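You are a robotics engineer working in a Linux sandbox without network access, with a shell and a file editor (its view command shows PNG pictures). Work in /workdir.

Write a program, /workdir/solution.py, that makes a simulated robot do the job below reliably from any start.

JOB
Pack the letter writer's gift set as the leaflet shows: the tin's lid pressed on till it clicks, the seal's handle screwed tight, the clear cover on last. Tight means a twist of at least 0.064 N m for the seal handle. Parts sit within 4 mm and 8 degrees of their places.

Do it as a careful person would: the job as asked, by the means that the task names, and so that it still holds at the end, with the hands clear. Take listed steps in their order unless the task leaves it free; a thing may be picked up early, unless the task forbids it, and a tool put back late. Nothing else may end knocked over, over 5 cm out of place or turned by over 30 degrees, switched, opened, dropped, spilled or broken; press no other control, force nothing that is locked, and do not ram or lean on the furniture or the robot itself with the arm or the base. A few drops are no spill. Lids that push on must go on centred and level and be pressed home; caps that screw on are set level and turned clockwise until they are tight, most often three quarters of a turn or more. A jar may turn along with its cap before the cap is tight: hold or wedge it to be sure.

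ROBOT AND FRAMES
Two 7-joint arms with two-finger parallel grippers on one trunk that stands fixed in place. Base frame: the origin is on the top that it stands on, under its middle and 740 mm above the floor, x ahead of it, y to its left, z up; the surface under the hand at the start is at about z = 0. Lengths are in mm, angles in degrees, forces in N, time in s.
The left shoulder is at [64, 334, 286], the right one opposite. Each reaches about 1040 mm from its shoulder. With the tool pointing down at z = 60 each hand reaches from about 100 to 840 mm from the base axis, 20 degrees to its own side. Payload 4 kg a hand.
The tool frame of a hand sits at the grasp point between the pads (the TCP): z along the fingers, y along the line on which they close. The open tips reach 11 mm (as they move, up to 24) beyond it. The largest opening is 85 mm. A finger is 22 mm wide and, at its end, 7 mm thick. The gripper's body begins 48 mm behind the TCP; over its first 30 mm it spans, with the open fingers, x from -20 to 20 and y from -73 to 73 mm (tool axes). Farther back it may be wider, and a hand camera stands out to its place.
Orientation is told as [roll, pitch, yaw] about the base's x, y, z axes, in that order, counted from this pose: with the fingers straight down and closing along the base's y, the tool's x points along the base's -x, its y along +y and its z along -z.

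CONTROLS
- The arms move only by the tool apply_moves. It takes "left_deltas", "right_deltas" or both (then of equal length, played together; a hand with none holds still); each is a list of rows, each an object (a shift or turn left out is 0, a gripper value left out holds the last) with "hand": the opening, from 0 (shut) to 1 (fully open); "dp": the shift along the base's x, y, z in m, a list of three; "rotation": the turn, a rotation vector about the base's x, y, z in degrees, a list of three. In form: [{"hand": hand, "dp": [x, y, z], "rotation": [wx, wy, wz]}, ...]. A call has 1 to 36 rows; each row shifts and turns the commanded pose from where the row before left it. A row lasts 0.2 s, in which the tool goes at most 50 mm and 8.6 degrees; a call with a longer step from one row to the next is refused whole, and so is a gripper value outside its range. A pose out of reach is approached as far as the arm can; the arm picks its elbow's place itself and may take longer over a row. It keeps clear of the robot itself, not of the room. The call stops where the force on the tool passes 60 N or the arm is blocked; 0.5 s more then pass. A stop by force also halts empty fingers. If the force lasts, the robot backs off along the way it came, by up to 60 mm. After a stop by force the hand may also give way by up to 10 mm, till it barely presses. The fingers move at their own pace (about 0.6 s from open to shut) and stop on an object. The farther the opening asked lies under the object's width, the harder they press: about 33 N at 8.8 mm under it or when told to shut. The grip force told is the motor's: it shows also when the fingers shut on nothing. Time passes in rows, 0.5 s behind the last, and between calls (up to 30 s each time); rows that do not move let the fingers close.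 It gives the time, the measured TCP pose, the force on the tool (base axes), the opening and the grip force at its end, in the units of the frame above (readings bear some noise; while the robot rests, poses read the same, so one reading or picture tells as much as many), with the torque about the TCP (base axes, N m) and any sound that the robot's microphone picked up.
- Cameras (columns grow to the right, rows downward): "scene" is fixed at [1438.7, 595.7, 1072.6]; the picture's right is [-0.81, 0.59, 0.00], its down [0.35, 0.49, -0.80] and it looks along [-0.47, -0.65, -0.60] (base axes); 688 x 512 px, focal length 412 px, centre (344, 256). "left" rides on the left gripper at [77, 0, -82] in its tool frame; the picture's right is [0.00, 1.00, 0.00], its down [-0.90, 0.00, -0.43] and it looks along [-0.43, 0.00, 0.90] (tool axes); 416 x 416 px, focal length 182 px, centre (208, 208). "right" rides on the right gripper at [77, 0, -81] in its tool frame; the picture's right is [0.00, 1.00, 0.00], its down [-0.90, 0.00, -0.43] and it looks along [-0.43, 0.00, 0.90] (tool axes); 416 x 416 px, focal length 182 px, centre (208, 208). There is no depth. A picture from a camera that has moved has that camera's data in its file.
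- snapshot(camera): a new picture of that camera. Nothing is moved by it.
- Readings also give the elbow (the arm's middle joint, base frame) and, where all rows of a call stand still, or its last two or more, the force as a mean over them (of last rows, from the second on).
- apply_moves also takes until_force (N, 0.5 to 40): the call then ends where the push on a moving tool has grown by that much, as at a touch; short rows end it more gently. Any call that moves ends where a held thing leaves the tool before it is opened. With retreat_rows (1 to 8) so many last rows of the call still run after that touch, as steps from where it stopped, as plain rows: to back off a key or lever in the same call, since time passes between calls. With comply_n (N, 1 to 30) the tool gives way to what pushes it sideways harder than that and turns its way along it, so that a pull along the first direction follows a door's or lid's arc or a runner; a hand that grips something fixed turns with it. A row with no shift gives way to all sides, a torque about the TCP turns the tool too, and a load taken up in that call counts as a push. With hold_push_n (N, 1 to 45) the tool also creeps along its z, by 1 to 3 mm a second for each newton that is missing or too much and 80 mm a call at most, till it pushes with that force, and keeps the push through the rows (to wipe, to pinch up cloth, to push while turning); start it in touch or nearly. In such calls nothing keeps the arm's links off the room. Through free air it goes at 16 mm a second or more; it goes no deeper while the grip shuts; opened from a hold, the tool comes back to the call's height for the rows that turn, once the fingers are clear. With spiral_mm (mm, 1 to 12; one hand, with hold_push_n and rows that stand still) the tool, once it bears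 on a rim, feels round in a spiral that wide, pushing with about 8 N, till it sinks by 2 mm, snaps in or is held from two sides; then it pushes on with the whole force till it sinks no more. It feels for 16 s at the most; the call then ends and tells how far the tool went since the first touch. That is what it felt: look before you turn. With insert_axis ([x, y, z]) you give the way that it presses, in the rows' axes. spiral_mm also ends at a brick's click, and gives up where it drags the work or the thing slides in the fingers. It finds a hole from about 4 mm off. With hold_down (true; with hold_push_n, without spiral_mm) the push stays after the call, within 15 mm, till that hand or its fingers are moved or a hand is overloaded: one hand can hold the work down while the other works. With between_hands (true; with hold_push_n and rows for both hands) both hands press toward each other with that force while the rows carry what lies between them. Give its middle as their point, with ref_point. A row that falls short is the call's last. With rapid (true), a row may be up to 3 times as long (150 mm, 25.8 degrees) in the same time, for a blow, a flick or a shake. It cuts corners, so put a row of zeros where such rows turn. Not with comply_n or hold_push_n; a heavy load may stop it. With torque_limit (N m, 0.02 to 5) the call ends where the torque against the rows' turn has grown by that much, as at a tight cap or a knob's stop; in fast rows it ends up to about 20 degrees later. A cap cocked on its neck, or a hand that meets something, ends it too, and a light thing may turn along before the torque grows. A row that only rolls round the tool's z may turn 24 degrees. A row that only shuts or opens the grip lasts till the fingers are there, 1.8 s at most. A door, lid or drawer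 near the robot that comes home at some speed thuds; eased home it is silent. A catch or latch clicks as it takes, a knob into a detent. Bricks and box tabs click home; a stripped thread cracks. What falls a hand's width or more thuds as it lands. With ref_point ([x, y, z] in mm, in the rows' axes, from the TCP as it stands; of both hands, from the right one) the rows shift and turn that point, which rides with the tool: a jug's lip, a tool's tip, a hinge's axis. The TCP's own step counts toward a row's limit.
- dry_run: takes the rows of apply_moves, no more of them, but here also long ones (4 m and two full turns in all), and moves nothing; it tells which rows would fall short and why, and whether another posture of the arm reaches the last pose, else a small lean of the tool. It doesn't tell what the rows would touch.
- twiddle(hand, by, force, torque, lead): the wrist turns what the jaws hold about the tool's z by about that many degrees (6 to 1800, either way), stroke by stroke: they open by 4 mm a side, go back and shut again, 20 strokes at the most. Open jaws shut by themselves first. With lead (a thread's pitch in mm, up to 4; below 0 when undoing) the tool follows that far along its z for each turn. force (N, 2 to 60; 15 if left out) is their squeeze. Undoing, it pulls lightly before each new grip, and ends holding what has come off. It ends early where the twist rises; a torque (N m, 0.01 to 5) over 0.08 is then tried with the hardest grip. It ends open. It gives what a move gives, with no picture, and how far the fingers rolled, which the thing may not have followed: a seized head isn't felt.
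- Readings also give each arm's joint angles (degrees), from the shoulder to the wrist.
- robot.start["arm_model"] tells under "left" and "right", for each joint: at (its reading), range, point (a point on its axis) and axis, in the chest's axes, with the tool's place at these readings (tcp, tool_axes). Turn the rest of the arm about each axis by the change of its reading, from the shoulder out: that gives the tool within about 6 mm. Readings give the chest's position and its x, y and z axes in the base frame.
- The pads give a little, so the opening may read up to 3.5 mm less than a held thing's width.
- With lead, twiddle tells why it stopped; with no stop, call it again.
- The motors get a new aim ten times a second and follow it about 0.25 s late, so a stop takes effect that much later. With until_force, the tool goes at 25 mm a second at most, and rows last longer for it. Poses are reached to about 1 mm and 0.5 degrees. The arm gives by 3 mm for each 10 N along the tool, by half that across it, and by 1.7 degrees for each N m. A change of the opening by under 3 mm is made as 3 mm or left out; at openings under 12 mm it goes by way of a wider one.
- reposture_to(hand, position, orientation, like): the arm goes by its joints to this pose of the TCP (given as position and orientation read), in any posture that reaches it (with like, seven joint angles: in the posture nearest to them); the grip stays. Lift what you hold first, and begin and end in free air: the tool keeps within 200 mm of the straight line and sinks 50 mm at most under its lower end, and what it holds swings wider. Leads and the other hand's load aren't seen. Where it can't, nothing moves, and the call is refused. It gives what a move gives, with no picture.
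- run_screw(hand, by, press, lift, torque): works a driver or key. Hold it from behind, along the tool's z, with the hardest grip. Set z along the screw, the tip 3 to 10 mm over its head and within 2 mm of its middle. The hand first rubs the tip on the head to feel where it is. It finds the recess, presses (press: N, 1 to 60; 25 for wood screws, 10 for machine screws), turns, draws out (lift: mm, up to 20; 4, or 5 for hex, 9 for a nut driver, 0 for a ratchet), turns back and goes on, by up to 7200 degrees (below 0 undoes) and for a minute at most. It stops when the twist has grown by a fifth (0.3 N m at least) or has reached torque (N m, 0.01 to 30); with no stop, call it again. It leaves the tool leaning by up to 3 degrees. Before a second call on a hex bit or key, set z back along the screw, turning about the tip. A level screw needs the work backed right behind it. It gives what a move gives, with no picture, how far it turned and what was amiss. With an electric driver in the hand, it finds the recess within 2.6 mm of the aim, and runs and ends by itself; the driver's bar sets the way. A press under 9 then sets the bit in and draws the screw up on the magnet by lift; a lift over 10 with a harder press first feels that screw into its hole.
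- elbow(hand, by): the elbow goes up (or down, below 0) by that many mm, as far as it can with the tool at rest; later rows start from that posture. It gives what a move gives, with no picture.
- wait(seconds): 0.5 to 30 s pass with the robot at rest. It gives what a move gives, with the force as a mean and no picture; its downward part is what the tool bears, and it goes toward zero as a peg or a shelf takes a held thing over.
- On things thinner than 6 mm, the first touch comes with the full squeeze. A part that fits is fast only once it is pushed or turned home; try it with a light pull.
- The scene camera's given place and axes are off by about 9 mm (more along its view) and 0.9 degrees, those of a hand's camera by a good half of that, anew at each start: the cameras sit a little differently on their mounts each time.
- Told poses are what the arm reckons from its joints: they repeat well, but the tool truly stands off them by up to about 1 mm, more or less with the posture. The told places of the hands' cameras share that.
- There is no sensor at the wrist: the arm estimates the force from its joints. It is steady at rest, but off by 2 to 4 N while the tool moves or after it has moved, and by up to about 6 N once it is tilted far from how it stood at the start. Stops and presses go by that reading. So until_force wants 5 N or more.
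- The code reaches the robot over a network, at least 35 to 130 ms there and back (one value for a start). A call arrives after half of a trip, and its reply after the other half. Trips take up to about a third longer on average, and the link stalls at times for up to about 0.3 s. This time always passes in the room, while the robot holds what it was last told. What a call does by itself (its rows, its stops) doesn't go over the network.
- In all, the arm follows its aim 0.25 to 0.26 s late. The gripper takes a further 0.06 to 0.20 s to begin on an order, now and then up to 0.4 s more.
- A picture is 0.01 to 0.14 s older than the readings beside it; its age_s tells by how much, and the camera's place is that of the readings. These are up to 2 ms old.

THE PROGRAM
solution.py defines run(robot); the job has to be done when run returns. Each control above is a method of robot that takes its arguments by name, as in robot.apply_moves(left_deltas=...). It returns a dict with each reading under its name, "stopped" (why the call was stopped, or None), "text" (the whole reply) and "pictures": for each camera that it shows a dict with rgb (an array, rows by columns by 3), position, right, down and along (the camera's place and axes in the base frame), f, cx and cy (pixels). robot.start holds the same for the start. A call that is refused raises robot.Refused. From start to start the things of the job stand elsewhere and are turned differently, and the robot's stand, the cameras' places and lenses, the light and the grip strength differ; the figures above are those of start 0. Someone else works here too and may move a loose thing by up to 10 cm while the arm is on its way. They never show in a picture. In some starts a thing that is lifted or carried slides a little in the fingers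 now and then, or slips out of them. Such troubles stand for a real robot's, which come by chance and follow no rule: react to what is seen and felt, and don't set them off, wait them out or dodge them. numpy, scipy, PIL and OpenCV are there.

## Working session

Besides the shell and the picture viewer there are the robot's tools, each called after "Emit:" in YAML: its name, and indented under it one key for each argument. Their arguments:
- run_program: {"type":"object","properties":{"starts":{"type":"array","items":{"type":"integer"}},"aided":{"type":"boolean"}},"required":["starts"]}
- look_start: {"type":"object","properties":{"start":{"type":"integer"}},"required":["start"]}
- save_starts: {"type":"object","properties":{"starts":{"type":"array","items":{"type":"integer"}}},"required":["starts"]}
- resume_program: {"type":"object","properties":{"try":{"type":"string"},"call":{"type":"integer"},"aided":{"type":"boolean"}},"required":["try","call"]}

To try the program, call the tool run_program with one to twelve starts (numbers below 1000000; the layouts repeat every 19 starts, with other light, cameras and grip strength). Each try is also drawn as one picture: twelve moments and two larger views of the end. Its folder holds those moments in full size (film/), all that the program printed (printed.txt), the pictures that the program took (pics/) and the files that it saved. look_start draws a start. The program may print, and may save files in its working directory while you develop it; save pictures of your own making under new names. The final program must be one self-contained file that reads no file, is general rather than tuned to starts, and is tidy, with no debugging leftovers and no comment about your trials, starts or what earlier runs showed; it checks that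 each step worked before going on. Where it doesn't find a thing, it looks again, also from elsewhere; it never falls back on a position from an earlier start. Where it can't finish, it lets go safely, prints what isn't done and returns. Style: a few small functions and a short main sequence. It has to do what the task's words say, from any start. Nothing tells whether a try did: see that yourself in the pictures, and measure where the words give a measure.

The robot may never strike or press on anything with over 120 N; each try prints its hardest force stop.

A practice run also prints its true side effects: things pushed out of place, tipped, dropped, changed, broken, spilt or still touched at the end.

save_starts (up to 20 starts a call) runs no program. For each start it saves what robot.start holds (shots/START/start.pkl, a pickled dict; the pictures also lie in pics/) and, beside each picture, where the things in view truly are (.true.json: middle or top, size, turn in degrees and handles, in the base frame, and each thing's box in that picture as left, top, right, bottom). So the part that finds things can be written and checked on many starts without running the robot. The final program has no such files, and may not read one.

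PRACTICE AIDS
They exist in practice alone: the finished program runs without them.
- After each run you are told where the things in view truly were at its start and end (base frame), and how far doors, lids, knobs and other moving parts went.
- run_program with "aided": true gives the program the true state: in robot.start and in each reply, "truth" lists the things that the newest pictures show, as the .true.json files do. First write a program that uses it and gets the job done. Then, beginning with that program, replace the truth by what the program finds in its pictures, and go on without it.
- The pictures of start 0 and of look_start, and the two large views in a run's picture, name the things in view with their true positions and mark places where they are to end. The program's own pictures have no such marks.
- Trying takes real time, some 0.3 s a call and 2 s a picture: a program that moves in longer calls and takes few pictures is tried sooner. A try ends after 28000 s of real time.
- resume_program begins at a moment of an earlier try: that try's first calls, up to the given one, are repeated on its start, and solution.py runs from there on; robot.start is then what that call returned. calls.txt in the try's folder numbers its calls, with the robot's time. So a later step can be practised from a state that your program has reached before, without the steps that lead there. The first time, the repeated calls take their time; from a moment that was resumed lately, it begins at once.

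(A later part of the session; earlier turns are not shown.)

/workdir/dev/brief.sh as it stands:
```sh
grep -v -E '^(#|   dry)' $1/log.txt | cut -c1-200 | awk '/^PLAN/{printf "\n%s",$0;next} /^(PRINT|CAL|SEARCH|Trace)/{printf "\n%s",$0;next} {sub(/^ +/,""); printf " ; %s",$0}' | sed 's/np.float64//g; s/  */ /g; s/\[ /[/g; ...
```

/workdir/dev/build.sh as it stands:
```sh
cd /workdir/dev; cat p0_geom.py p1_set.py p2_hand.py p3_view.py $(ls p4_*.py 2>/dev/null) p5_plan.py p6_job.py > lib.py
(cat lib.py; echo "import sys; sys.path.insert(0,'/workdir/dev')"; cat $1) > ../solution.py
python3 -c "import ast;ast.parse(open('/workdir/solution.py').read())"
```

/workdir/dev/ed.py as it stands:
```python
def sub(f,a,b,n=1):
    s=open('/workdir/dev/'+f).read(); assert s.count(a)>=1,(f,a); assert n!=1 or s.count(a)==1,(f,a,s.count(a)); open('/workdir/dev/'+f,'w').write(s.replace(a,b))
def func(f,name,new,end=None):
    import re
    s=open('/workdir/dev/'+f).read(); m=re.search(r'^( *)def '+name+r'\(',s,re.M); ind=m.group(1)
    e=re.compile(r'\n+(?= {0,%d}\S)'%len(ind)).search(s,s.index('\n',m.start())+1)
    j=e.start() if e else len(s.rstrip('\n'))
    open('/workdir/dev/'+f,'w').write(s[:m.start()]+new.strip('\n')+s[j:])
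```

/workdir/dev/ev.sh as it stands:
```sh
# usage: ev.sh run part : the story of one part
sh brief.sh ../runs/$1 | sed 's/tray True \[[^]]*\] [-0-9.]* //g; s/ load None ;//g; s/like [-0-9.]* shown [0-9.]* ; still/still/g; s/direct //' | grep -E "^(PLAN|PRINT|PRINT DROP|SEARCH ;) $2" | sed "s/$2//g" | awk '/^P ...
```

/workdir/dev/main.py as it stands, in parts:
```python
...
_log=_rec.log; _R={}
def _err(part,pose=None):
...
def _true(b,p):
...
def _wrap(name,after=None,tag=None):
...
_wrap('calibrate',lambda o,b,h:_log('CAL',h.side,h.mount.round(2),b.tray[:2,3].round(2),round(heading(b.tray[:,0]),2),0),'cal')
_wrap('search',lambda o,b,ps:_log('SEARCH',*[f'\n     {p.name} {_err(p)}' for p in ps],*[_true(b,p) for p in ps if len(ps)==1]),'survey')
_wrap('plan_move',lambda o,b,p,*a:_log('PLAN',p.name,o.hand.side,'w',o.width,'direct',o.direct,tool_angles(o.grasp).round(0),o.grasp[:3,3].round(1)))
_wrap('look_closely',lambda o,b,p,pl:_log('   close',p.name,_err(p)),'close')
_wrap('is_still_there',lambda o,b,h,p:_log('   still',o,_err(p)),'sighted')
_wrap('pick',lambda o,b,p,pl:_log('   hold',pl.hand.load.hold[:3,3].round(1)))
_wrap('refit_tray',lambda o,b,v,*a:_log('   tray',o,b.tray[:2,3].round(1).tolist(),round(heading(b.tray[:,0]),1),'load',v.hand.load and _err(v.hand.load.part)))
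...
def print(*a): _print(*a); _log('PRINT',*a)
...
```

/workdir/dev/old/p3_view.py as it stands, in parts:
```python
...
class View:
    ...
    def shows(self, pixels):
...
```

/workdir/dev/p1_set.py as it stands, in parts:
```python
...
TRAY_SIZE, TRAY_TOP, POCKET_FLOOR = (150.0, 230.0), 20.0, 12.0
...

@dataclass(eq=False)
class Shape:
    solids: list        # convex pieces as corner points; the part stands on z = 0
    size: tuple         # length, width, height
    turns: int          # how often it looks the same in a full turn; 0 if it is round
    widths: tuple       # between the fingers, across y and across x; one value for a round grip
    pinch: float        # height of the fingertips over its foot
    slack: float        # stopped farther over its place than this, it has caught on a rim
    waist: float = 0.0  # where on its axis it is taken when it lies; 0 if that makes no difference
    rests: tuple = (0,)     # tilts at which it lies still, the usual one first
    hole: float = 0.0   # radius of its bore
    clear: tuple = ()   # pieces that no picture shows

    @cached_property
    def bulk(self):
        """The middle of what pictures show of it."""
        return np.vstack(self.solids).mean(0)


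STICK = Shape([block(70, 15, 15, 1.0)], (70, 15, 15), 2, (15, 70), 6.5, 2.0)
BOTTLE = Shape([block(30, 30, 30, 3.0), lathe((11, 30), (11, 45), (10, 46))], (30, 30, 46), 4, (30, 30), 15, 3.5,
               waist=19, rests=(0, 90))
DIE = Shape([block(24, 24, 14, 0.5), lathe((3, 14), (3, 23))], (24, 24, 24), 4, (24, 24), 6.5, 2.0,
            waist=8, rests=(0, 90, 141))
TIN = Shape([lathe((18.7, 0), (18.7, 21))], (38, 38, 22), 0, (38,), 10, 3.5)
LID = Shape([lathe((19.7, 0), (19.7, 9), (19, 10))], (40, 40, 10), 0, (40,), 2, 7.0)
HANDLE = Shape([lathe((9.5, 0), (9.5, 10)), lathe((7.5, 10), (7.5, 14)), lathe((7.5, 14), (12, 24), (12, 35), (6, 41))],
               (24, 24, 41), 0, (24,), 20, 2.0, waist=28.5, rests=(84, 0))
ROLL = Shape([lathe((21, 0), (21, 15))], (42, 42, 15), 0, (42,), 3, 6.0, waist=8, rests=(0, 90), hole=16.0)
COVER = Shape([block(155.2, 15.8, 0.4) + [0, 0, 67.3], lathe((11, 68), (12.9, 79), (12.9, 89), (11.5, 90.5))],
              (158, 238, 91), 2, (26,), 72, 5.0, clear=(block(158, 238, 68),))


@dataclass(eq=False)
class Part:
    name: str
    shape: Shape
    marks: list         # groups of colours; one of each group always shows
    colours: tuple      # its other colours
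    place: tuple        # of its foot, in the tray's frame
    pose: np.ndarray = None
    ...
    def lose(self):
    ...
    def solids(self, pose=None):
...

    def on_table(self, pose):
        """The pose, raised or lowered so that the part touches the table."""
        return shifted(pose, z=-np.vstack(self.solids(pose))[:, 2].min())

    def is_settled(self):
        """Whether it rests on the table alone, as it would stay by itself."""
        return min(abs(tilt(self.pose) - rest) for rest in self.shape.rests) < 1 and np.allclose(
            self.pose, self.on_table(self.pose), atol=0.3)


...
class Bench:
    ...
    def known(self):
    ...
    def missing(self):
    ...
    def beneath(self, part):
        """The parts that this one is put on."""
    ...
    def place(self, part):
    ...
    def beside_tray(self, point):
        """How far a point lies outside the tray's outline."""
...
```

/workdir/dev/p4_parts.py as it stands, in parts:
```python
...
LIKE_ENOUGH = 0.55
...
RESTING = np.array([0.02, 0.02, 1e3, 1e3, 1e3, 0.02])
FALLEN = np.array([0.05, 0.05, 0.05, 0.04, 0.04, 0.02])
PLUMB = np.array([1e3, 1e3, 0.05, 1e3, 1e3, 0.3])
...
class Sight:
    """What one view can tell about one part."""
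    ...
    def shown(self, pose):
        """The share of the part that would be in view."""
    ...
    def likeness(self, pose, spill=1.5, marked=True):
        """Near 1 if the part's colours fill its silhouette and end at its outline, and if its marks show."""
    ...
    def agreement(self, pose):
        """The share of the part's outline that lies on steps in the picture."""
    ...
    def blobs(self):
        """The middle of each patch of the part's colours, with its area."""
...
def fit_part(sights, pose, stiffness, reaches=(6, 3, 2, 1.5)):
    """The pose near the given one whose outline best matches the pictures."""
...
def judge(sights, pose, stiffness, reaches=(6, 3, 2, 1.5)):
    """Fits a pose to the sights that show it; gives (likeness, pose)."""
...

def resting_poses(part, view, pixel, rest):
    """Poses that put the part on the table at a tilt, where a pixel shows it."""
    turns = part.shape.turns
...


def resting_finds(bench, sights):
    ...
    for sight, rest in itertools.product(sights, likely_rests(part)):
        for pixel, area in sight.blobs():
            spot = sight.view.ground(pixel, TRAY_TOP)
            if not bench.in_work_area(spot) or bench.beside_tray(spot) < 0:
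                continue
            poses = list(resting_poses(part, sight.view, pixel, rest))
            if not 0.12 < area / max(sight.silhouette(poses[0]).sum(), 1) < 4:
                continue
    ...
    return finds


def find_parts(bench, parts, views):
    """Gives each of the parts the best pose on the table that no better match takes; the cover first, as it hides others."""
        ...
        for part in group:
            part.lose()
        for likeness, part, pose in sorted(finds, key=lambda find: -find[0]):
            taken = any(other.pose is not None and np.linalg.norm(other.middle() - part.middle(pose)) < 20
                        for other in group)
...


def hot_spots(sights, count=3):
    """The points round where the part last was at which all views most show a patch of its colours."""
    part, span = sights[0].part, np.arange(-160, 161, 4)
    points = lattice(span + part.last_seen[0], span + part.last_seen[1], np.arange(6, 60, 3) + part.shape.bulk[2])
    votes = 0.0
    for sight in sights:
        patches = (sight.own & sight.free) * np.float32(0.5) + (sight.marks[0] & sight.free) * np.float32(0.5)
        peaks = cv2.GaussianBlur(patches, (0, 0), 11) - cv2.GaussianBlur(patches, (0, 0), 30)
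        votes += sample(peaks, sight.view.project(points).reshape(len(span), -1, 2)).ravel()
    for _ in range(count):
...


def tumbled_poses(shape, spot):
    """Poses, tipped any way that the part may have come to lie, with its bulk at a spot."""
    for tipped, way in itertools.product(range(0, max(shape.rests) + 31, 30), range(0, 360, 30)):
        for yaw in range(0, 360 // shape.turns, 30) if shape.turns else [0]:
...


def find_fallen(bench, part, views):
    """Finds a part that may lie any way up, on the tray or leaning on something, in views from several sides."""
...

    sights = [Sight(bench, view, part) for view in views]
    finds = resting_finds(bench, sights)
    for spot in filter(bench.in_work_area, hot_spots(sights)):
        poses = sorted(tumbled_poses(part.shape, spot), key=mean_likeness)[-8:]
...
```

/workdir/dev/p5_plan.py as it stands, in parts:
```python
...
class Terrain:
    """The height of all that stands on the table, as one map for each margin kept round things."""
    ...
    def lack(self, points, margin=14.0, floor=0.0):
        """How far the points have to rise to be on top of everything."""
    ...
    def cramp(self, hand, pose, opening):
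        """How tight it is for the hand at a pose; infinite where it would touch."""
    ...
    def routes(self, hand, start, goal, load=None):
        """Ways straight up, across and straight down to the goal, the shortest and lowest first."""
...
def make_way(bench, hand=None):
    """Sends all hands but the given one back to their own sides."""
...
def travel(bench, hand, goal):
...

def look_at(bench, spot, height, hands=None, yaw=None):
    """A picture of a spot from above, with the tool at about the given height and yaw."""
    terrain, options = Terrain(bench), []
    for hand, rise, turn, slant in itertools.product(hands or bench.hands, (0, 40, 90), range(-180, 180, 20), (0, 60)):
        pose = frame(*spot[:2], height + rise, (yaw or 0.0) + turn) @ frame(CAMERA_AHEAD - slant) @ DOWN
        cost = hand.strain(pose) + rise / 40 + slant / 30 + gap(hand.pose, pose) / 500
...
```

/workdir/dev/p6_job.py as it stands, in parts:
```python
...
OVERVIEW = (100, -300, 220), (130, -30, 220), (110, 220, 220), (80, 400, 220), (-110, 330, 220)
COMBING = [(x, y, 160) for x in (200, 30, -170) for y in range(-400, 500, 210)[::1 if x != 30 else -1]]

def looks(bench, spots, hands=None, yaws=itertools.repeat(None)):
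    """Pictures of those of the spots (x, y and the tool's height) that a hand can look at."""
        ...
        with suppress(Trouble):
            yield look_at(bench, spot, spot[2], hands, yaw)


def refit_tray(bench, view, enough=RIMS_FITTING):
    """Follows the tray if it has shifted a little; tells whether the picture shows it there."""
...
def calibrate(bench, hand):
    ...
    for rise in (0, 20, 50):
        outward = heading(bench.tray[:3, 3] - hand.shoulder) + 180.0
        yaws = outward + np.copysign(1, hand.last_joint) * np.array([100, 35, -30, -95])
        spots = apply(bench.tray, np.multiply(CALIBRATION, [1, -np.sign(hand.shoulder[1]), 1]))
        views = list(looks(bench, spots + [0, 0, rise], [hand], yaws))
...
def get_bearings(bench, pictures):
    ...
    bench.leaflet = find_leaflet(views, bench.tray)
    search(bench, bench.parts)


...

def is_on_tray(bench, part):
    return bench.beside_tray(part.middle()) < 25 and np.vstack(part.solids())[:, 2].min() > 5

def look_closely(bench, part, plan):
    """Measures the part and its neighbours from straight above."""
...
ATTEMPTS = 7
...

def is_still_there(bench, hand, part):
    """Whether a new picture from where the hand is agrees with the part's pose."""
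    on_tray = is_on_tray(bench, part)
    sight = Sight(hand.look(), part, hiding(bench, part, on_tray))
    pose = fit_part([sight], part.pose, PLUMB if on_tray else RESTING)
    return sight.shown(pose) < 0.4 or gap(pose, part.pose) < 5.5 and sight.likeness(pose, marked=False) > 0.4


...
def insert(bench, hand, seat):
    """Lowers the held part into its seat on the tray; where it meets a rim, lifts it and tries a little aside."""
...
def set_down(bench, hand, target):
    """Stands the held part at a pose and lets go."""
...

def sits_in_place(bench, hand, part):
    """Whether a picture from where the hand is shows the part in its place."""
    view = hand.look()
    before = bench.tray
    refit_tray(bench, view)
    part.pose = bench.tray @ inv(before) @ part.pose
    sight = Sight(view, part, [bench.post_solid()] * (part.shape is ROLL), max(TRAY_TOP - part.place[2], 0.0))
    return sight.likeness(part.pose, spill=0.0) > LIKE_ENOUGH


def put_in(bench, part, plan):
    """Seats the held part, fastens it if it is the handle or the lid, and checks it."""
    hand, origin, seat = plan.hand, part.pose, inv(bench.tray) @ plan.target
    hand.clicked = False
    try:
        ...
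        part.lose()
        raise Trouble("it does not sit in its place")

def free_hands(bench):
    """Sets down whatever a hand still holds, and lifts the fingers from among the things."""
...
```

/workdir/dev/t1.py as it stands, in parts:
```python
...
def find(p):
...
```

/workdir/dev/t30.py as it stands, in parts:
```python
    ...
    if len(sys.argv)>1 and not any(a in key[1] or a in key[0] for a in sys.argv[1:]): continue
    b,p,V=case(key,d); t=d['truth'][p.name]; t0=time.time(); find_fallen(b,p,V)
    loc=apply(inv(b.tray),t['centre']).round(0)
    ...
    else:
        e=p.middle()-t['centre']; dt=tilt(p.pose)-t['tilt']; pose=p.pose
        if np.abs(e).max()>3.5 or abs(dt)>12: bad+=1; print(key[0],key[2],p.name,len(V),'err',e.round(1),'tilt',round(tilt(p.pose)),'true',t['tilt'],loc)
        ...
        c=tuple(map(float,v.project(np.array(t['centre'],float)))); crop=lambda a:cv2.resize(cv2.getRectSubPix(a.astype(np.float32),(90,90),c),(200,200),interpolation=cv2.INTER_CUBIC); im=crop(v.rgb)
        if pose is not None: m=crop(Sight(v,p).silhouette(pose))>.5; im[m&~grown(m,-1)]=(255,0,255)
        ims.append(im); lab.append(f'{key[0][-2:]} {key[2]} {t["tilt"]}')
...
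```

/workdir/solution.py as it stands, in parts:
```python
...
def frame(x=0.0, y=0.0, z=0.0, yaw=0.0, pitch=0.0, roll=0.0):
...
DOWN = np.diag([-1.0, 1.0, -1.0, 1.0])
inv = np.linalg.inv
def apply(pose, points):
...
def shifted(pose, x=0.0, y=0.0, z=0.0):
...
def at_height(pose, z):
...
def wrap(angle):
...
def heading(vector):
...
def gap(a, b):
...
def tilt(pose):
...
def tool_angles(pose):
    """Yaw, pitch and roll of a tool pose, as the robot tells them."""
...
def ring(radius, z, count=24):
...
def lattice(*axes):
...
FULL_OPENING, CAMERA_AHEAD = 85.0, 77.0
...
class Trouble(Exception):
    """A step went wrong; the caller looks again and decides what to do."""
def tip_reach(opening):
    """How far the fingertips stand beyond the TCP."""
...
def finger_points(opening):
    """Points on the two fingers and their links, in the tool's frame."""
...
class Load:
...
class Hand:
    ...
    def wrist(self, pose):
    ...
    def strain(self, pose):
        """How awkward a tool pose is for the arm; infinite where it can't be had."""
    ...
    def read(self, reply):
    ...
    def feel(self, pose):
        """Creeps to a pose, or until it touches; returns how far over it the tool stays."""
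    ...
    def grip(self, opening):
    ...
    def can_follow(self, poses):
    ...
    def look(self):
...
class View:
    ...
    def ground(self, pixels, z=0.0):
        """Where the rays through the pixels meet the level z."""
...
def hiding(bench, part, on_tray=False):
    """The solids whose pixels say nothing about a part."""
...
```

```bash
cd /workdir/dev; cp p5_plan.py old/p5_v16.py; cp p6_job.py old/p6_v16.py; cat > /tmp/e.py <<'EOF'
import sys; sys.path.insert(0,'/workdir/dev')
from ed import *
sub('p4_parts.py','range(0, max(shape.rests) + 31, 30)','range(0, max(*shape.rests, 30) + 10, 30)')
sub('p4_parts.py','''def hot_spots(sights, count=3):
    """The points round where the part last was at which all views most show a patch of its colours."""
    part, span = sights[0].part, np.arange(-160, 161, 4)
    points = lattice(span + part.last_seen[0], span + part.last_seen[1], np.arange(6, 60, 3) + part.shape.bulk[2])
''','''def hot_spots(sights, centre, count=3):
    """The points round a centre at which all views most show a patch of the part's colours."""
    span = np.arange(-160, 161, 4)
    points = lattice(span + centre[0], span + centre[1], np.arange(-12, 50, 3) + sights[0].part.shape.bulk[2])
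''')
sub('p4_parts.py','def find_fallen(bench, part, views):','def find_fallen(bench, part, views, centre):')
sub('p4_parts.py','hot_spots(sights))','hot_spots(sights, centre))')
sub('p4_parts.py','''    sights = [Sight(bench, view, part) for view in views]
    finds = resting''','''    part.lose()
    sights = [Sight(bench, view, part) for view in views]
    finds = resting''')
sub('p1_set.py','''    def is_settled(self):''','''    def lies(self):
        return self.shape.waist > 0 and tilt(self.pose) > 30

    def is_settled(self):''')
s=open('/workdir/dev/p5_plan.py').read()
i=s.index('@dataclass\nclass Plan:')
s=s[:i]+'''@dataclass
class Plan:
    part: Part
    hand: Hand
    grasp: np.ndarray       # the tool's pose
    width: float            # between the part's faces
    span: float             # across the part as it lies
    hold: np.ndarray        # the part's pose in the tool's frame
    target: np.ndarray      # the part's pose at the end
    direct: bool            # whether that is its place in the tray


def squared(part):
    """The part's pose once the fingers have turned a pair of its faces upright."""
    attitude = part.pose
    if part.shape is STICK:
        attitude = frame(yaw=heading(attitude[:, 0]), pitch=-np.degrees(np.arcsin(attitude[2, 0])))
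    elif part.lies():
        attitude = frame(yaw=heading(attitude[:, 2]), pitch=tilt(attitude))
    return shifted(attitude, *(part.middle() - part.middle(attitude)))


def grasps(part):
    """Tool poses that take the part between the pads, as (cost, pose, width, span)."""
    shape, pose, corners = part.shape, squared(part), np.vstack(part.solids())
    if part.lies():
        sides = [(heading(pose[:, 2]) + yaw, shape.widths[0]) for yaw in (0, 180)]
        middle, leans = apply(pose, [0, 0, shape.waist]), (-50, -42, -34, -26, -12, 0, 12, 26, 40, 50, 60)
        below = min(shape.widths[0] / 2 - 1.5, 11)
    else:
        yaws = range(0, 360, 90 if len(shape.widths) > 1 else 30)
        sides = [(heading(pose[:, 0]) + yaw, shape.widths[yaw // 90 % len(shape.widths)]) for yaw in yaws]
        middle, leans, below = apply(pose, [0, 0, shape.pinch + 5]), (0, -15, 15, -30, 30), 5
    for (yaw, width), lean, shallower in itertools.product(sides, leans, (0, 3.5) if part.is_settled() else (0, 3.5, 7)):
        depth = (below - shallower - 11 * np.sin(np.radians(abs(lean)))) / np.cos(np.radians(lean))
        grasp = frame(*middle, yaw, lean) @ DOWN @ frame(z=depth - tip_reach(width))
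        span = np.clip(np.ptp(corners @ grasp[:3, 1]), width, min(1.4 * width, FULL_OPENING - 10))
        cost = 2 * (shallower + span / min(shape.widths)) + (not part.lies()) * abs(lean) / 5
        yield cost, grasp, width, span


def over_tray(pose, width):
    """The tool pose, raised if need be so that the fingertips stay off the tray's top."""
    return shifted(pose, z=max(TRAY_TOP + 1.3 - apply(pose, finger_points(width))[:, 2].min(), 0.0))


def ranked_plans(bench, part, hands, targets, direct):
    """All ways to take the part to one of the targets, the best first."""
    around, there = Terrain(bench, [part]), Terrain(bench, [part, *bench.beneath(part) * direct])
    steepest = 5 if direct and part.shape is HANDLE else 35 if direct else 66
    found = []
    for hand, (cost, grasp, width, span) in itertools.product(hands, grasps(part)):
        hold = inv(grasp) @ squared(part)
        cost += max(hand.strain(grasp), hand.strain(shifted(grasp, z=100))) + gap(hand.pose, grasp) / 1000
        cost += around.cramp(hand, grasp, span + 10)
        cost += 2 * sum(plan.hand is hand and np.abs(plan.grasp - grasp)[:3, :3].max() < 0.2 for plan in part.failed)
        for target in targets if np.isfinite(cost) else ():
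            end = over_tray(target @ inv(hold), width) if direct else target @ inv(hold)
            yaw, lean, roll = tool_angles(end)
            if abs(roll) < 25 and abs(lean) < steepest and np.isfinite(hand.strain(end)):
                extra = hand.strain(end) + there.cramp(hand, end, width + 6) + gap(grasp, end) / 500 + abs(roll) / 3
                extra += max(abs(lean), abs(tool_angles(grasp)[1])) / 10 + abs(wrap(yaw - tool_angles(grasp)[0])) / 300
                found.append((cost + extra, Plan(part, hand, grasp, width, span, hold, target, direct)))
    return [plan for cost, plan in sorted(found, key=lambda option: option[0]) if np.isfinite(cost)]


def is_feasible(bench, plan):
    """Whether the arm can go through the whole of a plan."""
    hand, terrain = plan.hand, Terrain(bench, [plan.part])
    make_way(bench, hand)
    there = terrain.routes(hand, hand.aim, plan.grasp)
    onward = terrain.routes(hand, plan.grasp, plan.target @ inv(plan.hold), Load(plan.part, plan.width, plan.hold))
    return bool(there and onward) and hand.can_follow(there[0] + onward[0])


def free_spots(bench, part):
    """Roomy spots on the table between the part and the tray."""
    terrain, radius = Terrain(bench, [part]), max(part.shape.size[:2]) / 2 + 22
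    disc = np.vstack([ring(share * radius, 1.0) for share in (0.2, 0.6, 1.0)])
    spots = [spot for spot in apply(bench.tray, lattice(np.arange(-60, 181, 30), np.arange(-360, 421, 30), [0]))
             if terrain.lack(spot + disc) < 0]
    spots.sort(key=lambda spot: np.linalg.norm(spot - part.middle()) + np.linalg.norm(spot - bench.tray[:3, 3]))
    return spots[:18:3]


def options(bench, part, hands, stage):
    """A choice of plans that bring the part into its place (stage 0), or to a free spot, upright (1) or on its side (2)."""
    if stage == 0:
        turns = part.shape.turns or 12
        return ranked_plans(bench, part, hands, [bench.place(part) @ frame(yaw=360 * i / turns) for i in range(turns)], True)[:8]
    attitude = part.on_table(frame(pitch=min(part.shape.rests, key=lambda rest: abs(rest - 90 * (stage - 1)))))
    attitude = shifted(attitude, *-part.middle(attitude)[:2])
    targets = [frame(*spot, yaw) @ attitude for spot in free_spots(bench, part) for yaw in range(0, 360, 45)]
    return ranked_plans(bench, part, hands, targets, False)[:60:4]


def plan_move(bench, part, hands, aside=False):
    """The most useful move that the arm can make and that leads on to the next, or None."""
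    for stage in (0, 1) if part.is_settled() and not part.lies() and not aside else (1, 2):
        for plan in options(bench, part, hands, stage):
            leads_on = stage == 0 or options(bench, replace(part, pose=plan.target), bench.hands, stage - 1)
            if leads_on and is_feasible(bench, plan):
                return plan
    return None


def next_move(bench, part):
    """A plan for the part or, if no hand can get at it, one that takes a neighbour out of the way."""
    def clearance(other):
        return np.linalg.norm(other.middle() - part.middle()) - max(other.shape.size) / 2

    neighbours = [other for other in bench.known() if other is not part and not other.packed and clearance(other) < 70]
    for thing in [part, *sorted(neighbours, key=clearance)]:
        if plan := plan_move(bench, thing, bench.hands, aside=thing is not part):
            return plan
    part.lose()
    raise Trouble("no hand can take it where it lies")
'''
open('/workdir/dev/p5_plan.py','w').write(s)
sub('p6_job.py','    search(bench, bench.parts)\n','    survey(bench, bench.parts)\n')
func('p6_job.py','search','''
def survey(bench, parts):
    """Looks for parts over the whole table, then more closely."""
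    views = []
    for spots in (OVERVIEW, COMBING):
        views += looks(bench, apply(bench.tray, spots))
        find_parts(bench, bench.missing(), views)
        if all(part.pose is not None for part in parts):
            return


def look_round(bench, part, spot):
    """Looks for a part from three sides of a spot and, if it shows far off, from three sides of where it shows."""
    for _ in range(2):
        views = list(looks(bench, ring(60, 140, 3) @ bench.tray[:3, :3].T + [*spot[:2], 0]))
        if len(views) < 2:
            return
        if bench.beside_tray(spot) < 50:
            refit_tray(bench, views[0])
        find_fallen(bench, part, views, spot)
        if part.pose is None or np.linalg.norm((part.middle() - spot)[:2]) < 70:
            return
        spot = part.middle()


def search(bench, part):
    """Looks for a part round where it last was, then on the tray, then everywhere."""
    for spot in () if part.last_seen is None else (part.last_seen, bench.tray[:3, 3]):
        look_round(bench, part, spot)
        if part.pose is not None:
            return
    survey(bench, [part])
    if part.pose is not None:
        look_round(bench, part, part.middle())
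''')
s=open('/workdir/dev/p6_job.py').read()
i=s.index('def is_on_tray'); j=s.index('def look_closely'); open('/workdir/dev/p6_job.py','w').write(s[:i]+s[j:])
func('p6_job.py','look_closely','''
def look_closely(bench, plan):
    """Measures a part on the table and its neighbours from straight above."""
    part, expected = plan.part, plan.part.middle()
    view = look_at(bench, expected, 150 if part.shape is COVER else 75 + expected[2], [plan.hand], tool_angles(plan.grasp)[0])
    near = [other for other in bench.known() if other.is_settled() and np.linalg.norm(other.middle() - expected) < 150
            and Sight(bench, view, other).shown(other.pose) > 0.7]
    find_parts(bench, near + bench.missing(), [view])
    if part.pose is None or np.linalg.norm(part.middle() - expected) > 20:
        raise Trouble("it is not where it was")
''')
func('p6_job.py','is_still_there','''
def is_still_there(bench, hand, part):
    """Whether a new picture from where the hand is agrees with the part's pose."""
    sight = Sight(bench, hand.look(), part)
    pose = fit_part([sight], part.pose, RESTING if part.is_settled() else PLUMB)
    return sight.shown(pose) < 0.4 or gap(pose, part.pose) < 5.5 and sight.likeness(pose, marked=False) > 0.4
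''')
func('p6_job.py','pick','''
def pick(bench, plan):
    """Takes the part, making sure that it is still there and that the fingers have it."""
    part, hand = plan.part, plan.hand
    hand.jaws = plan.span + 10
    tips = apply(plan.grasp, finger_points(plan.width))[:, 2].min()
    travel(bench, hand, shifted(plan.grasp, z=np.vstack(part.solids())[:, 2].max() + 8 - tips))
    if not is_still_there(bench, hand, part):
        raise Trouble("it is no longer there")
    if hand.feel(plan.grasp) > 3:
        raise Trouble("something is in the fingers' way")
    hand.grip(plan.width - 9)
    if not plan.width - 5 < hand.opening < plan.span + 3:
        raise Trouble("the fingers missed it")
    hold = plan.hold.copy()
    hold[::2, 3] = (inv(hand.pose) @ plan.grasp @ hold)[::2, 3]     # across the fingers, they centre it
    hand.load = Load(part, plan.width, hold)
''')
func('p6_job.py','sits_in_place','''
def sits_in_place(bench, hand, part):
    """Whether a picture from where the hand is shows the part in its place."""
    view = hand.look()
    before = bench.tray
    refit_tray(bench, view)
    part.pose = bench.tray @ inv(before) @ part.pose
    return Sight(bench, view, part).likeness(part.pose, spill=0.0, marked=False) > LIKE_ENOUGH
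''')
sub('p6_job.py','''def put_in(bench, part, plan):''','''def put_in(bench, plan):''')
sub('p6_job.py','''    hand, origin, seat = plan.hand, part.pose, inv(bench.tray) @ plan.target
''','''    part, hand, origin, seat = plan.part, plan.hand, plan.part.pose, inv(bench.tray) @ plan.target
''')
sub('p6_job.py','''        part.lose()
        raise Trouble("it does not sit''','''        raise Trouble("it does not sit''')
func('p6_job.py','pack','''
def make_move(bench, plan):
    """Carries out a plan, after a close look; a part whose pose is in doubt afterwards counts as lost."""
    part, settled = plan.part, plan.part.is_settled()
    try:
        if settled:
            look_closely(bench, plan)
            plan = plan_move(bench, part, [plan.hand], aside=not plan.direct) or plan
        pick(bench, plan)
        if plan.direct:
            put_in(bench, plan)
        else:
            set_down(bench, plan.hand, plan.target)
    except Trouble:
        part.failed.append(plan)
        raise
    if not settled:
        part.lose()


def pack(bench, part):
    """Finds the part and brings it to its place, by way of a free spot if it must be stood up or passed on."""
    for _ in range(ATTEMPTS):
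        if part.packed or not all(other.packed for other in bench.beneath(part)):
            return
        try:
            free_hands(bench)
            if part.pose is None:
                search(bench, part)
            if part.pose is None:
                return print(f"{part.name}: not found")
            make_move(bench, next_move(bench, part))
        except Trouble as trouble:
            print(f"{part.name}: {trouble}")
''')
sub('t30.py','find_fallen(b,p,V)','find_fallen(b,p,V,p.last_seen)')
sub('t30.py','Sight(v,p)','Sight(b,v,p)')
sub('t30.py',"dt=tilt(p.pose)-t['tilt']","dt=tilt(squared(p))-t['tilt']")
EOF
python3 /tmp/e.py; sh build.sh /dev/null; cp old/v16.py ../solution.py; python3 t30.py
```

```text
015_start12 101 nib tin 3 err [-0.4 -0.8 -0.7] tilt 48 true 22 [-45.  98.  29.]
015_start12 169 teal tape roll 3 err [0.3 1.9 1.5] tilt 25 true 0 [61. 47. 28.]
015_start13 19 red wax stick 3 err [-0.8 -0.1 -1.5] tilt 48 true 30 [ 38. -97.  26.]
015_start13 82 seal die 3 err [-2.6  1.7  1.6] tilt 19 true 0 [33. 28. 24.]
015_start16 45 black ink bottle 3 err [-0.2  0.7  2.7] tilt 43 true 0 [-49.  18.  43.]
015_start16 91 yellow tape roll 3 err [-0.5 -1.2  0.4] tilt 157 true 0 [73. 63. 28.]
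015_start18 19 gold wax stick 3 err [ -31.8 -319.6   -0.5] tilt 0 true 1 [ 41. 478.   8.]
015_start18 55 green ink bottle 3 err [-1.2 -1.2  7.1] tilt 4 true 0 [-39.  65.  43.]
013_start14 67 black ink bottle 3 err [-0.2 -0.5  4.3] tilt 6 true 0 [-45.  -4.  35.]
bad 9 of 37 time 57
```

View /workdir/pics/a.png

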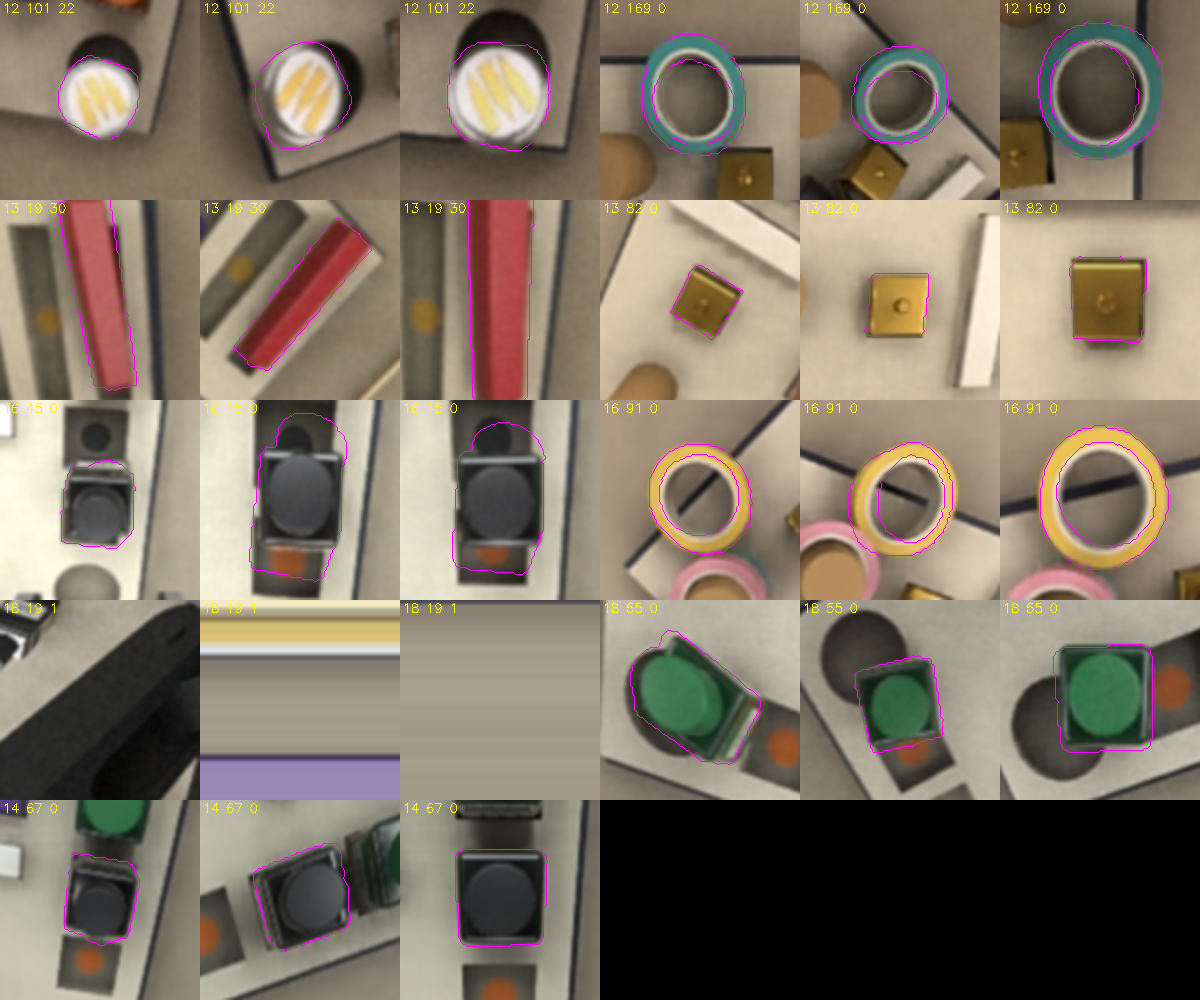

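```bash
cd /workdir/dev; cat > /tmp/e.py <<'EOF'
import sys; sys.path.insert(0,'/workdir/dev')
from ed import *
func('p4_parts.py','resting_poses','''
def resting_attitudes(part, rest):
    """Poses that lay the part on z = 0 at a tilt, turned all ways."""
    turns = part.shape.turns
    yaws = range(0, 360, 15) if rest else range(0, 360 // turns if turns else 1, 10)
    return [part.on_table(frame(yaw=yaw, pitch=rest)) for yaw in yaws]


def tumbled_attitudes(part):
    """Poses that tip the part any way in which it may have come to lie."""
    turns, tilts = part.shape.turns, range(30, max(*part.shape.rests, 30) + 10, 30)
    tips = [np.eye(4)] + [frame(yaw=way, pitch=tipped) @ frame(yaw=-way) for tipped in tilts for way in range(0, 360, 30)]
    return [tip @ frame(yaw=yaw) for tip in tips for yaw in range(0, 360 // turns if turns else 1, 30)]
''')
sub('p4_parts.py','''            poses = list(resting_poses(part, sight.view, pixel, rest))
''','''            height = apply(attitudes[0], part.shape.bulk)[2]
            poses = [part.centred(attitude, sight.view.ground(pixel, height)) for attitude in attitudes]
''')
sub('p4_parts.py','''        for pixel, area in sight.blobs():
''','''        attitudes = resting_attitudes(part, rest)
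        for pixel, area in sight.blobs():
''')
s=open('/workdir/dev/p4_parts.py').read()
i=s.index('def tumbled_poses'); s=s[:i]+'''def find_fallen(bench, part, views, centre):
    """Finds a part that may lie any way up, on the tray or leaning on something, in views from several sides."""
    def best_fits(poses, count, stiffness, bonus):
        poses = sorted(poses, key=lambda pose: sum(sight.likeness(pose) for sight in sights))[-count:]
        for likeness, pose in (judge(sights, pose, stiffness, (9, 6, 3, 3, 2, 1.5)) for pose in poses):
            if likeness > LIKE_ENOUGH:
                yield likeness + np.mean([sight.agreement(pose) for sight in sights]) + bonus, pose

    part.lose()
    sights, finds = [Sight(bench, view, part) for view in views], []
    flat = [attitude for rest in part.shape.rests for attitude in resting_attitudes(part, rest)]
    for spot in filter(bench.in_work_area, hot_spots(sights, centre)):
        finds += best_fits([part.centred(attitude, spot) for attitude in tumbled_attitudes(part)], 6, FALLEN, 0.0)
        for level in (POCKET_FLOOR, TRAY_TOP) if bench.beside_tray(spot) < 0 else (0.0,):
            poses = [at_height(part.centred(attitude, spot), level + attitude[2, 3]) for attitude in flat]
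            finds += best_fits(poses, 4, RESTING, 0.1)
    part.pose = max(finds, key=lambda find: find[0])[1] if finds else None
'''
open('/workdir/dev/p4_parts.py','w').write(s)
sub('p1_set.py','''    def on_table(self''','''    def centred(self, pose, spot):
        """The pose, shifted so that the part's bulk is at a spot."""
        return shifted(pose, *(spot - apply(pose, self.shape.bulk)))

    def on_table(self''')
sub('p5_plan.py','''def look_at(bench, spot, height, hands=None, yaw=None):
    """A picture of a spot from above, with the tool at about the given height and yaw."""''','''def look_at(bench, spot, height, hands=None, yaw=None, beyond=0.0):
    """A picture of a spot, with the tool at about the given height and yaw and the camera over the spot or beyond it."""''')
sub('p5_plan.py','frame(CAMERA_AHEAD - slant) @ DOWN','frame(CAMERA_AHEAD - beyond - slant) @ DOWN')
sub('p6_job.py','''def looks(bench, spots, hands=None, yaws=itertools.repeat(None)):''','''def looks(bench, spots, hands=None, yaws=itertools.repeat(None), beyond=0.0):''')
sub('p6_job.py','hands, yaw)\n','hands, yaw, beyond)\n')
sub('p6_job.py','''        views = list(looks(bench, ring(60, 140, 3) @ bench.tray[:3, :3].T + [*spot[:2], 0]))
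''','''        hand = min(bench.hands, key=lambda hand: np.linalg.norm(hand.wrist(frame(*spot) @ DOWN)))
        views = list(looks(bench, [[*spot[:2], 75 + part.shape.size[2] + TRAY_TOP]] * 3, None, wrist_yaws(hand, spot, (115, 0, -115)), 90))
''')
sub('p6_job.py','''        outward = heading(bench.tray[:3, 3] - hand.shoulder) + 180.0
        yaws = outward + np.copysign(1, hand.last_joint) * np.array([100, 35, -30, -95])
''','''        yaws = wrist_yaws(hand, bench.tray[:3, 3], (100, 35, -30, -95))
''')
sub('p6_job.py','''def refit_tray(''','''def wrist_yaws(hand, spot, turns):
    """The tool's yaws over a spot for some turns of the last joint, beginning on the side where it is."""
    return heading(spot - hand.shoulder) + 180.0 + np.copysign(1, hand.last_joint) * np.array(turns)


def refit_tray(''')
func('p6_job.py','make_move','''
def make_move(bench, plan):
    """Carries out a plan, after a close look; a part that did not rest on the table has to be found anew afterwards."""
    part, settled = plan.part, plan.part.is_settled()
    try:
        if settled:
            plan = look_closely(bench, plan)
        pick(bench, plan)
        if plan.direct:
            put_in(bench, plan)
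        else:
            set_down(bench, plan.hand, plan.target)
    except Trouble:
        part.failed.append(plan)
        raise
    finally:
        if not settled:
            part.lose()
''')
sub('p6_job.py','''        raise Trouble("it is not where it was")
''','''        raise Trouble("it is not where it was")
    plan = plan_move(bench, part, [plan.hand], aside=not plan.direct)
    if plan is None:
        raise Trouble("this hand can't take it after all")
    return plan
''')
sub('p6_job.py','from straight above."""','from straight above; returns the plan made anew."""')
sub('p6_job.py','''        raise Trouble("it is no longer there")''','''        part.lose()
        raise Trouble("it is no longer there")''')
sub('p6_job.py','''        raise Trouble("it does not sit''','''        part.lose()
        raise Trouble("it does not sit''')
sub('main.py',"""_wrap('search',lambda o,b,ps:_log('SEARCH',*[f'\\n     {p.name} {_err(p)}' for p in ps],*[_true(b,p) for p in ps if len(ps)==1]),'survey')
_wrap('plan_move',lambda o,b,p,*a:_log('PLAN',p.name,o.hand.side,'w',o.width,'direct',o.direct,tool_angles(o.grasp).round(0),o.grasp[:3,3].round(1)))
_wrap('look_closely',lambda o,b,p,pl:_log('   close',p.name,_err(p)),'close')""","""_wrap('survey',lambda o,b,ps:_log('SEARCH',*[f'\\n     {p.name} {_err(p)}' for p in ps]),'survey')
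_wrap('look_round',None,'round')
_wrap('find_fallen',lambda o,b,p,v,c:_log('SEARCH ;',p.name,'ROUND',len(v),np.round(c).tolist(),_err(p),_true(b,p),p.pose is not None and p.is_settled()))
_wrap('plan_move',lambda o,b,p,*a,**k:_log('PLAN',p.name,*((o.hand.side,'w',o.width,round(o.span),'direct',o.direct,tool_angles(o.grasp).round(0),o.grasp[:3,3].round(1)) if o else ['NONE'])))
_wrap('look_closely',lambda o,b,pl:_log('   close',_err(pl.part)),'close')""")
sub('main.py',"lambda o,b,p,pl:_log('   hold'","lambda o,b,pl:_log('   hold'")
EOF
python3 /tmp/e.py; sh build.sh /dev/null; cp old/v16.py ../solution.py; python3 t30.py; cat t20.py R.txt t14.py
```

```text
015_start12 101 nib tin 3 err [ 0.9 -1.3  2. ] tilt 0 true 22 [-45.  98.  29.]
015_start12 169 teal tape roll 3 err [0.3 1.9 1.5] tilt 25 true 0 [61. 47. 28.]
015_start13 19 red wax stick 3 err [-0.8 -0.1 -1.5] tilt 48 true 30 [ 38. -97.  26.]
015_start13 82 seal die 3 err [-2.6  1.7  1.6] tilt 19 true 0 [33. 28. 24.]
015_start16 91 yellow tape roll 3 err [-0.5 -1.2  0.4] tilt 157 true 0 [73. 63. 28.]
015_start18 19 gold wax stick NOT FOUND [ 41. 478.   8.] 1
013_start14 153 yellow tape roll NOT FOUND [158.  48.   8.] 0
bad 7 of 37 time 65
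from data import *
import time,sys,lib
for run in sys.argv[1:]:
    V=load_run(run,lambda m:m['tag'] in('cal','survey') and m['n']<60); b=mkbench(V); t=time.time()
    S=[v for v in V if v.meta['tag']=='survey'][:5]
    find_parts(b,b.parts,S); out=[]
    for p in b.parts:
        T=S[-1].meta['truth'].get(p.name)
        if T is None: out.append(f'{p.name} UNSEEN'); continue
        pose=tpose(T,p) if p.pose is None else p.pose
        L=[round(float(s.likeness(pose)),2) for s in [Sight(v,p,hiding(b,p)) for v in S] if s.shown(pose)>.6]
        if p.pose is None: out.append(f'{p.name} MISSING {L} at {T["centre"]}')
        elif np.abs(err(p,T)[:3]).max()>4: out.append(f'{p.name} WRONG {err(p,T).round(0)} {L}')
        elif np.mean(L or [0])<0.7 or p.shape is TIN: out.append(f'{p.name} {L}')
    print(run,round(time.time()-t,1),'; '.join(out),flush=True)
009_start15 009_start4 009_start9 010_start0 010_start15 010_start7 013_start11 013_start14 013_start17 013_start2 013_start4 013_start8
from data import *
import time,pickle,sys,lib,copy
T=pickle.load(open('trays.pkl','rb'))
class R:
    class Refused(Exception): pass
    def __init__(s,st):
        s.start=st; s.rep={k:v for k,v in st.items() if k not in('pictures','arm_model')}; s.rep['text']=''; s.rows=0; s.calls=0; s.hands={}
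    def dry_run(s,**kw):
        (k,rows),=kw.items(); assert len(rows)<=36,len(rows)
        return {'text':'every row is in reach'}
    def apply_moves(s,**kw):
        k=[k for k in kw if 'deltas' in k][0]; side=k.split('_')[0]; h=s.hands[side]; P=h.pose.copy(); assert 1<=len(kw[k])<=36
        q=h.last_joint; 
        for r in kw[k]:
            assert np.linalg.norm(r['dp'])<=0.05 and np.linalg.norm(r['rotation'])<=8.6,r
            P[:3,3]+=np.array(r['dp'])*1000; P[:3,:3]=Rotation.from_rotvec(r['rotation'],degrees=True).as_matrix()@P[:3,:3]
            q=q+wrap(h.polar(P)[3]-q); assert abs(q)<172,q
        s.rows+=len(kw[k]); s.calls+=1
        y,p,r_=tool_angles(P); s.rep[side+'_position']=P[:3,3].tolist(); s.rep[side+'_orientation']=[r_,p,y]; s.rep[side+'_joint angles']=[0]*6+[q*h.spin]
        s.rep[side+'_opening']=max(kw[k][-1]['hand']*85,getattr(s,'w',0))
        s.rep[side+"_gripper_force"]=30; s.rep["stopped"]=None; return dict(s.rep)
Hand.look=lambda s:None
for s in map(int,sys.argv[1:]):
    st=u.load(s); r=R(st); b=Bench([Hand(r,k) for k in ('left','right')]); r.hands={h.side:h for h in b.hands}; t=time.time()
    h=b.hands[1]; v=View(st['pictures']['right'],h); b.tray=frame(T[s][0],T[s][1],0,T[s][3]); h.table_colour=table_colour([v],b.tray); b.leaflet=find_leaflet([v],b.tray)
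    out=[]
    for hand in b.hands:
        outward = heading(b.tray[:3, 3] - hand.shoulder) + 180.0
        yaws = outward + np.sign(hand.last_joint) * np.array([100, 35, -30, -95])
        spots = apply(b.tray, np.multiply(CALIBRATION, [1, -np.sign(hand.shoulder[1]), 1]))
        out.append([(round(hand.pose[2,3]),round(hand.last_joint)) for _ in looks(b,spots,[hand],yaws)])
    out.append(len(list(looks(b,apply(b.tray,OVERVIEW))))); out.append(r.rows)
    print(s,*out,round(time.time()-t,1))
    tr={k.replace('small ',''):v for k,v in u.truth(s).items()}
    for p in b.parts:
        if p.name in tr: p.pose=tpose(tr[p.name],p)
        else: print('  no truth',p.name)
    for p in b.parts:
        if p.pose is None: continue
        for att in range(4):
            t=time.time(); r0=r.rows
            try:
                plan=plan_move(b,p); t1=time.time()-t
                e=p.middle(); look_at(b,e,150 if p.shape is COVER else 75+e[2],[plan.hand],tool_angles(plan.grasp)[0]); zl=plan.hand.pose[2,3]-e[2]
                plan=plan_move(b,p,[plan.hand]); hand=plan.hand
                hand.jaws=plan.width+10; tips = apply(plan.grasp, finger_points(plan.width))[:, 2].min()
                travel(b, hand, shifted(plan.grasp, z=np.vstack(p.solids())[:, 2].max() + 8 - tips)); hand.feel(plan.grasp); r.w=plan.width; hand.grip(plan.width-9)
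                cr=Terrain(b,[p]).cramp(hand,plan.grasp,plan.width+10); q0=hand.last_joint
                hold=inv(plan.grasp)@p.pose; hand.load=Load(p,plan.width,hold); carry(b,hand,plan.target); end=plan.target@inv(hold); end=over_tray(end,plan.width) if plan.direct else end; hand.feel(end); r.w=0
                cr2=Terrain(b,[p,*b.beneath(p)]).cramp(hand,end,plan.width+6)
                let_go(b,hand); p.pose=plan.target; p.packed=plan.direct
                if not plan.direct and p.shape is not HANDLE or cr>1 or cr2>5.1 or abs(tool_angles(plan.grasp)[1])>1 and plan.direct or zl>120 and p.shape is not COVER or plan.width==70 or p.shape is HANDLE and not plan.direct:
                    print(f'   {p.name[:12]:12} {hand.side[0]} w={plan.width} direct={plan.direct} lean={tool_angles(plan.grasp)[1]:.0f}/{tool_angles(end)[1]:.0f} q={q0:.0f}/{hand.last_joint:.0f} cramp={cr}/{cr2} zl={zl:.0f} rows={r.rows-r0} t={t1:.1f}/{time.time()-t:.1f}')
                if plan.direct: break
            except Trouble as e:
                import traceback; traceback.print_exc(limit=2); print('   FAIL',p.name,e,p.pose[:3,3].round(0)); print(plan.hand.side,tool_angles(plan.grasp),plan.grasp[:3,3],np.linalg.norm(plan.hand.wrist(plan.grasp)),plan.hand.polar(plan.hand.aim),plan.hand.polar(plan.grasp)); p.pose=b.place(p); p.packed=True; break
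    print('   total rows',r.rows,'calls',r.calls)
```

```bash
cd /workdir/dev; cat > /tmp/e.py <<'EOF'
import sys; sys.path.insert(0,'/workdir/dev')
from ed import *
sub('p4_parts.py','''        peaks = cv2.GaussianBlur(patches, (0, 0), 11) - cv2.GaussianBlur(patches, (0, 0), 30)
''','''        blur = 16 * sight.view.focal / sight.view.eye[2]
        peaks = cv2.GaussianBlur(patches, (0, 0), blur) - cv2.GaussianBlur(patches, (0, 0), 3 * blur)
''')
sub('t20.py','Sight(v,p,hiding(b,p))','Sight(b,v,p)')
EOF
python3 /tmp/e.py; sh build.sh /dev/null; cp old/v16.py ../solution.py; python3 t30.py &  python3 t20.py $(cat R.txt) 014_start1/ 014_start3 014_start5 014_start6 014_start9 014_start10 015_start12 015_start13 015_start16 015_start18; wait
```

```text
009_start15 10.9 nib tin [0.68, 0.8]
009_start4 13.1 nib tin [0.75, 0.77, 0.83, 0.83]
009_start9 11.6 nib tin [0.56, 0.77, 0.81, 0.72]
010_start0 9.3 blue ink bottle WRONG [-7. 11.  0. 33.] [0.58]; nib tin [0.74, 0.85]
010_start15 9.3 nib tin [0.68, 0.81, 0.39]
015_start12 101 nib tin 3 err [ 0.9 -1.3  2. ] tilt 0 true 22 [-45.  98.  29.]
015_start13 19 red wax stick 3 err [ 6.4  0.4 -1.1] tilt 46 true 30 [ 38. -97.  26.]
015_start13 82 seal die 3 err [-2.6  1.7  1.6] tilt 19 true 0 [33. 28. 24.]
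015_start16 91 yellow tape roll 3 err [-0.5 -1.5  2.2] tilt 12 true 0 [73. 63. 28.]
015_start18 19 gold wax stick NOT FOUND [ 41. 478.   8.] 1
013_start14 153 yellow tape roll NOT FOUND [158.  48.   8.] 0
bad 6 of 37 time 73
010_start7 13.5 black ink bottle [0.69, 0.66, 0.64, 0.77]; nib tin [0.7, 0.73, 0.76]
013_start11 13.5 nib tin [0.78, 0.82, 0.69, 0.53]
013_start14 10.0 nib tin [0.59, 0.79, 0.77]
013_start17 10.6 gold wax stick WRONG [ -0.   5.  -0. -11.] [0.69]; nib tin [0.74, 0.89]
013_start2 13.6 nib tin [0.79, 0.77, 0.85, 0.63]
013_start4 12.6 black ink bottle [0.67, 0.64, 0.68, 0.8]; nib tin [0.77, 0.76, 0.88, 0.84]
013_start8 9.8 black ink bottle [0.72, 0.64, 0.73]; nib tin [0.74]; yellow tape roll MISSING [0.92] at [612.0, -381.0, 8.0]Traceback (most recent call last):
  File "/workdir/dev/t20.py", line 4, in <module>
    V=load_run(run,lambda m:m['tag'] in('cal','survey') and m['n']<60); b=mkbench(V); t=time.time()
  File "/workdir/dev/data.py", line 17, in load_run
    f=sorted((x for x in glob.glob(run+'/pics/*.png') if '/000_' not in x),key=lambda x:int(x.split('/')[-1].split('_')[0])); meta=pickle.load(open(run+'/meta.pkl','rb')); c=cals(run); V=[]
                                                                                                                                               ~~~~^^^^^^^^^^^^^^^^^^^^^^
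NotADirectoryError: [Errno 20] Not a directory: '/workdir/runs/014_start1/log.txt/meta.pkl'
```

```bash
cd /workdir/dev; grep -A17 "^SEARCH" ../runs/013_start8/log.txt | head -40 | grep -E "yellow|SEARCH"; grep -c survey ../runs/013_start8/log.txt; sh ev.sh 013_start14 "yellow tape roll"; sed -i 's#run=glob.glob(f./workdir/runs/{run}\*.)\[0\]#run=sorted(glob.glob(f"/workdir/runs/{run}*"))[0]#' data.py; python3 t20.py 014_start1 014_start3 014_start5 014_start6 014_start9 &  python3 t20.py 014_start10 015_start12 015_start13 015_start16 015_start18; wait
```

```text
SEARCH 
     yellow tape roll ([-0.5, -0.9, -0.5, 0.0], 0) 
SEARCH 
22
  close  ([-0.1,-0.8,-0.5,0.0],0)
PLAN  right w 42 True [-151. -0. 0.] [619.9 -132.8 25.4] ; like 0.99 shown 1.0 ; sighted ([-0.1,-0.8,-0.5,0.0],0) ; felt [0.4 0.1 0.4] ; like 0.98 shown 0.71 ; sighted ([0.0,-0.3,-0.5,0.0],0) ; hold [-0.5 0. 25.7] pictured [-0.6 0.6 25.7]
PRINT : it slipped out of the fingers
SEARCH ;  ([0.4,0.2,-0.5,0.0],0)
  close  ([-0.6,-0.1,-0.5,0.0],0)
PLAN  left w 42 True [148. -0. 0.] [577.4 46.9 25.4] ; like 0.98 shown 1.0 ; sighted ([-0.6,-0.2,-0.5,0.0],0) ; felt [-0.3 0.2 -0.6] ; like 0.96 shown 0.69 ; sighted ([-1.4,-0.1,-1.5,0.0],0) ; hold [0.5 -0. 25.7] pictured [-0.3 0.1 25.7] ; tray [419. -0.6] -0.09 share 0.76 ; slide 0.0 ([-0.3,0.7,-1.9,0.0],1) ; felt [0.2 0.4 -0.1
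014_start10 9.2 nib tin [0.01, 0.71, 0.73, 0.83]
014_start1 9.3 nib tin [0.72, 0.76]
014_start3 8.9 nib tin [0.4, 0.79]
015_start12 9.6 nib tin [0.44, 0.74, 0.69]
014_start5 8.9 nib tin MISSING [0.76, 0.24] at [529.0, 218.0, 11.0]
015_start13 8.8 nib tin [0.73, 0.88]
014_start6 10.4 nib tin [0.38, 0.77, 0.8, 0.6]; tin lid [0.84, 0.89, 0.21, 0.81]
015_start16 10.9 nib tin [0.75, 0.71, 0.72]
015_start18 8.8 nib tin [0.76, 0.76]
014_start9 10.1 nib tin [0.45, 0.75, 0.8, 0.74]
```

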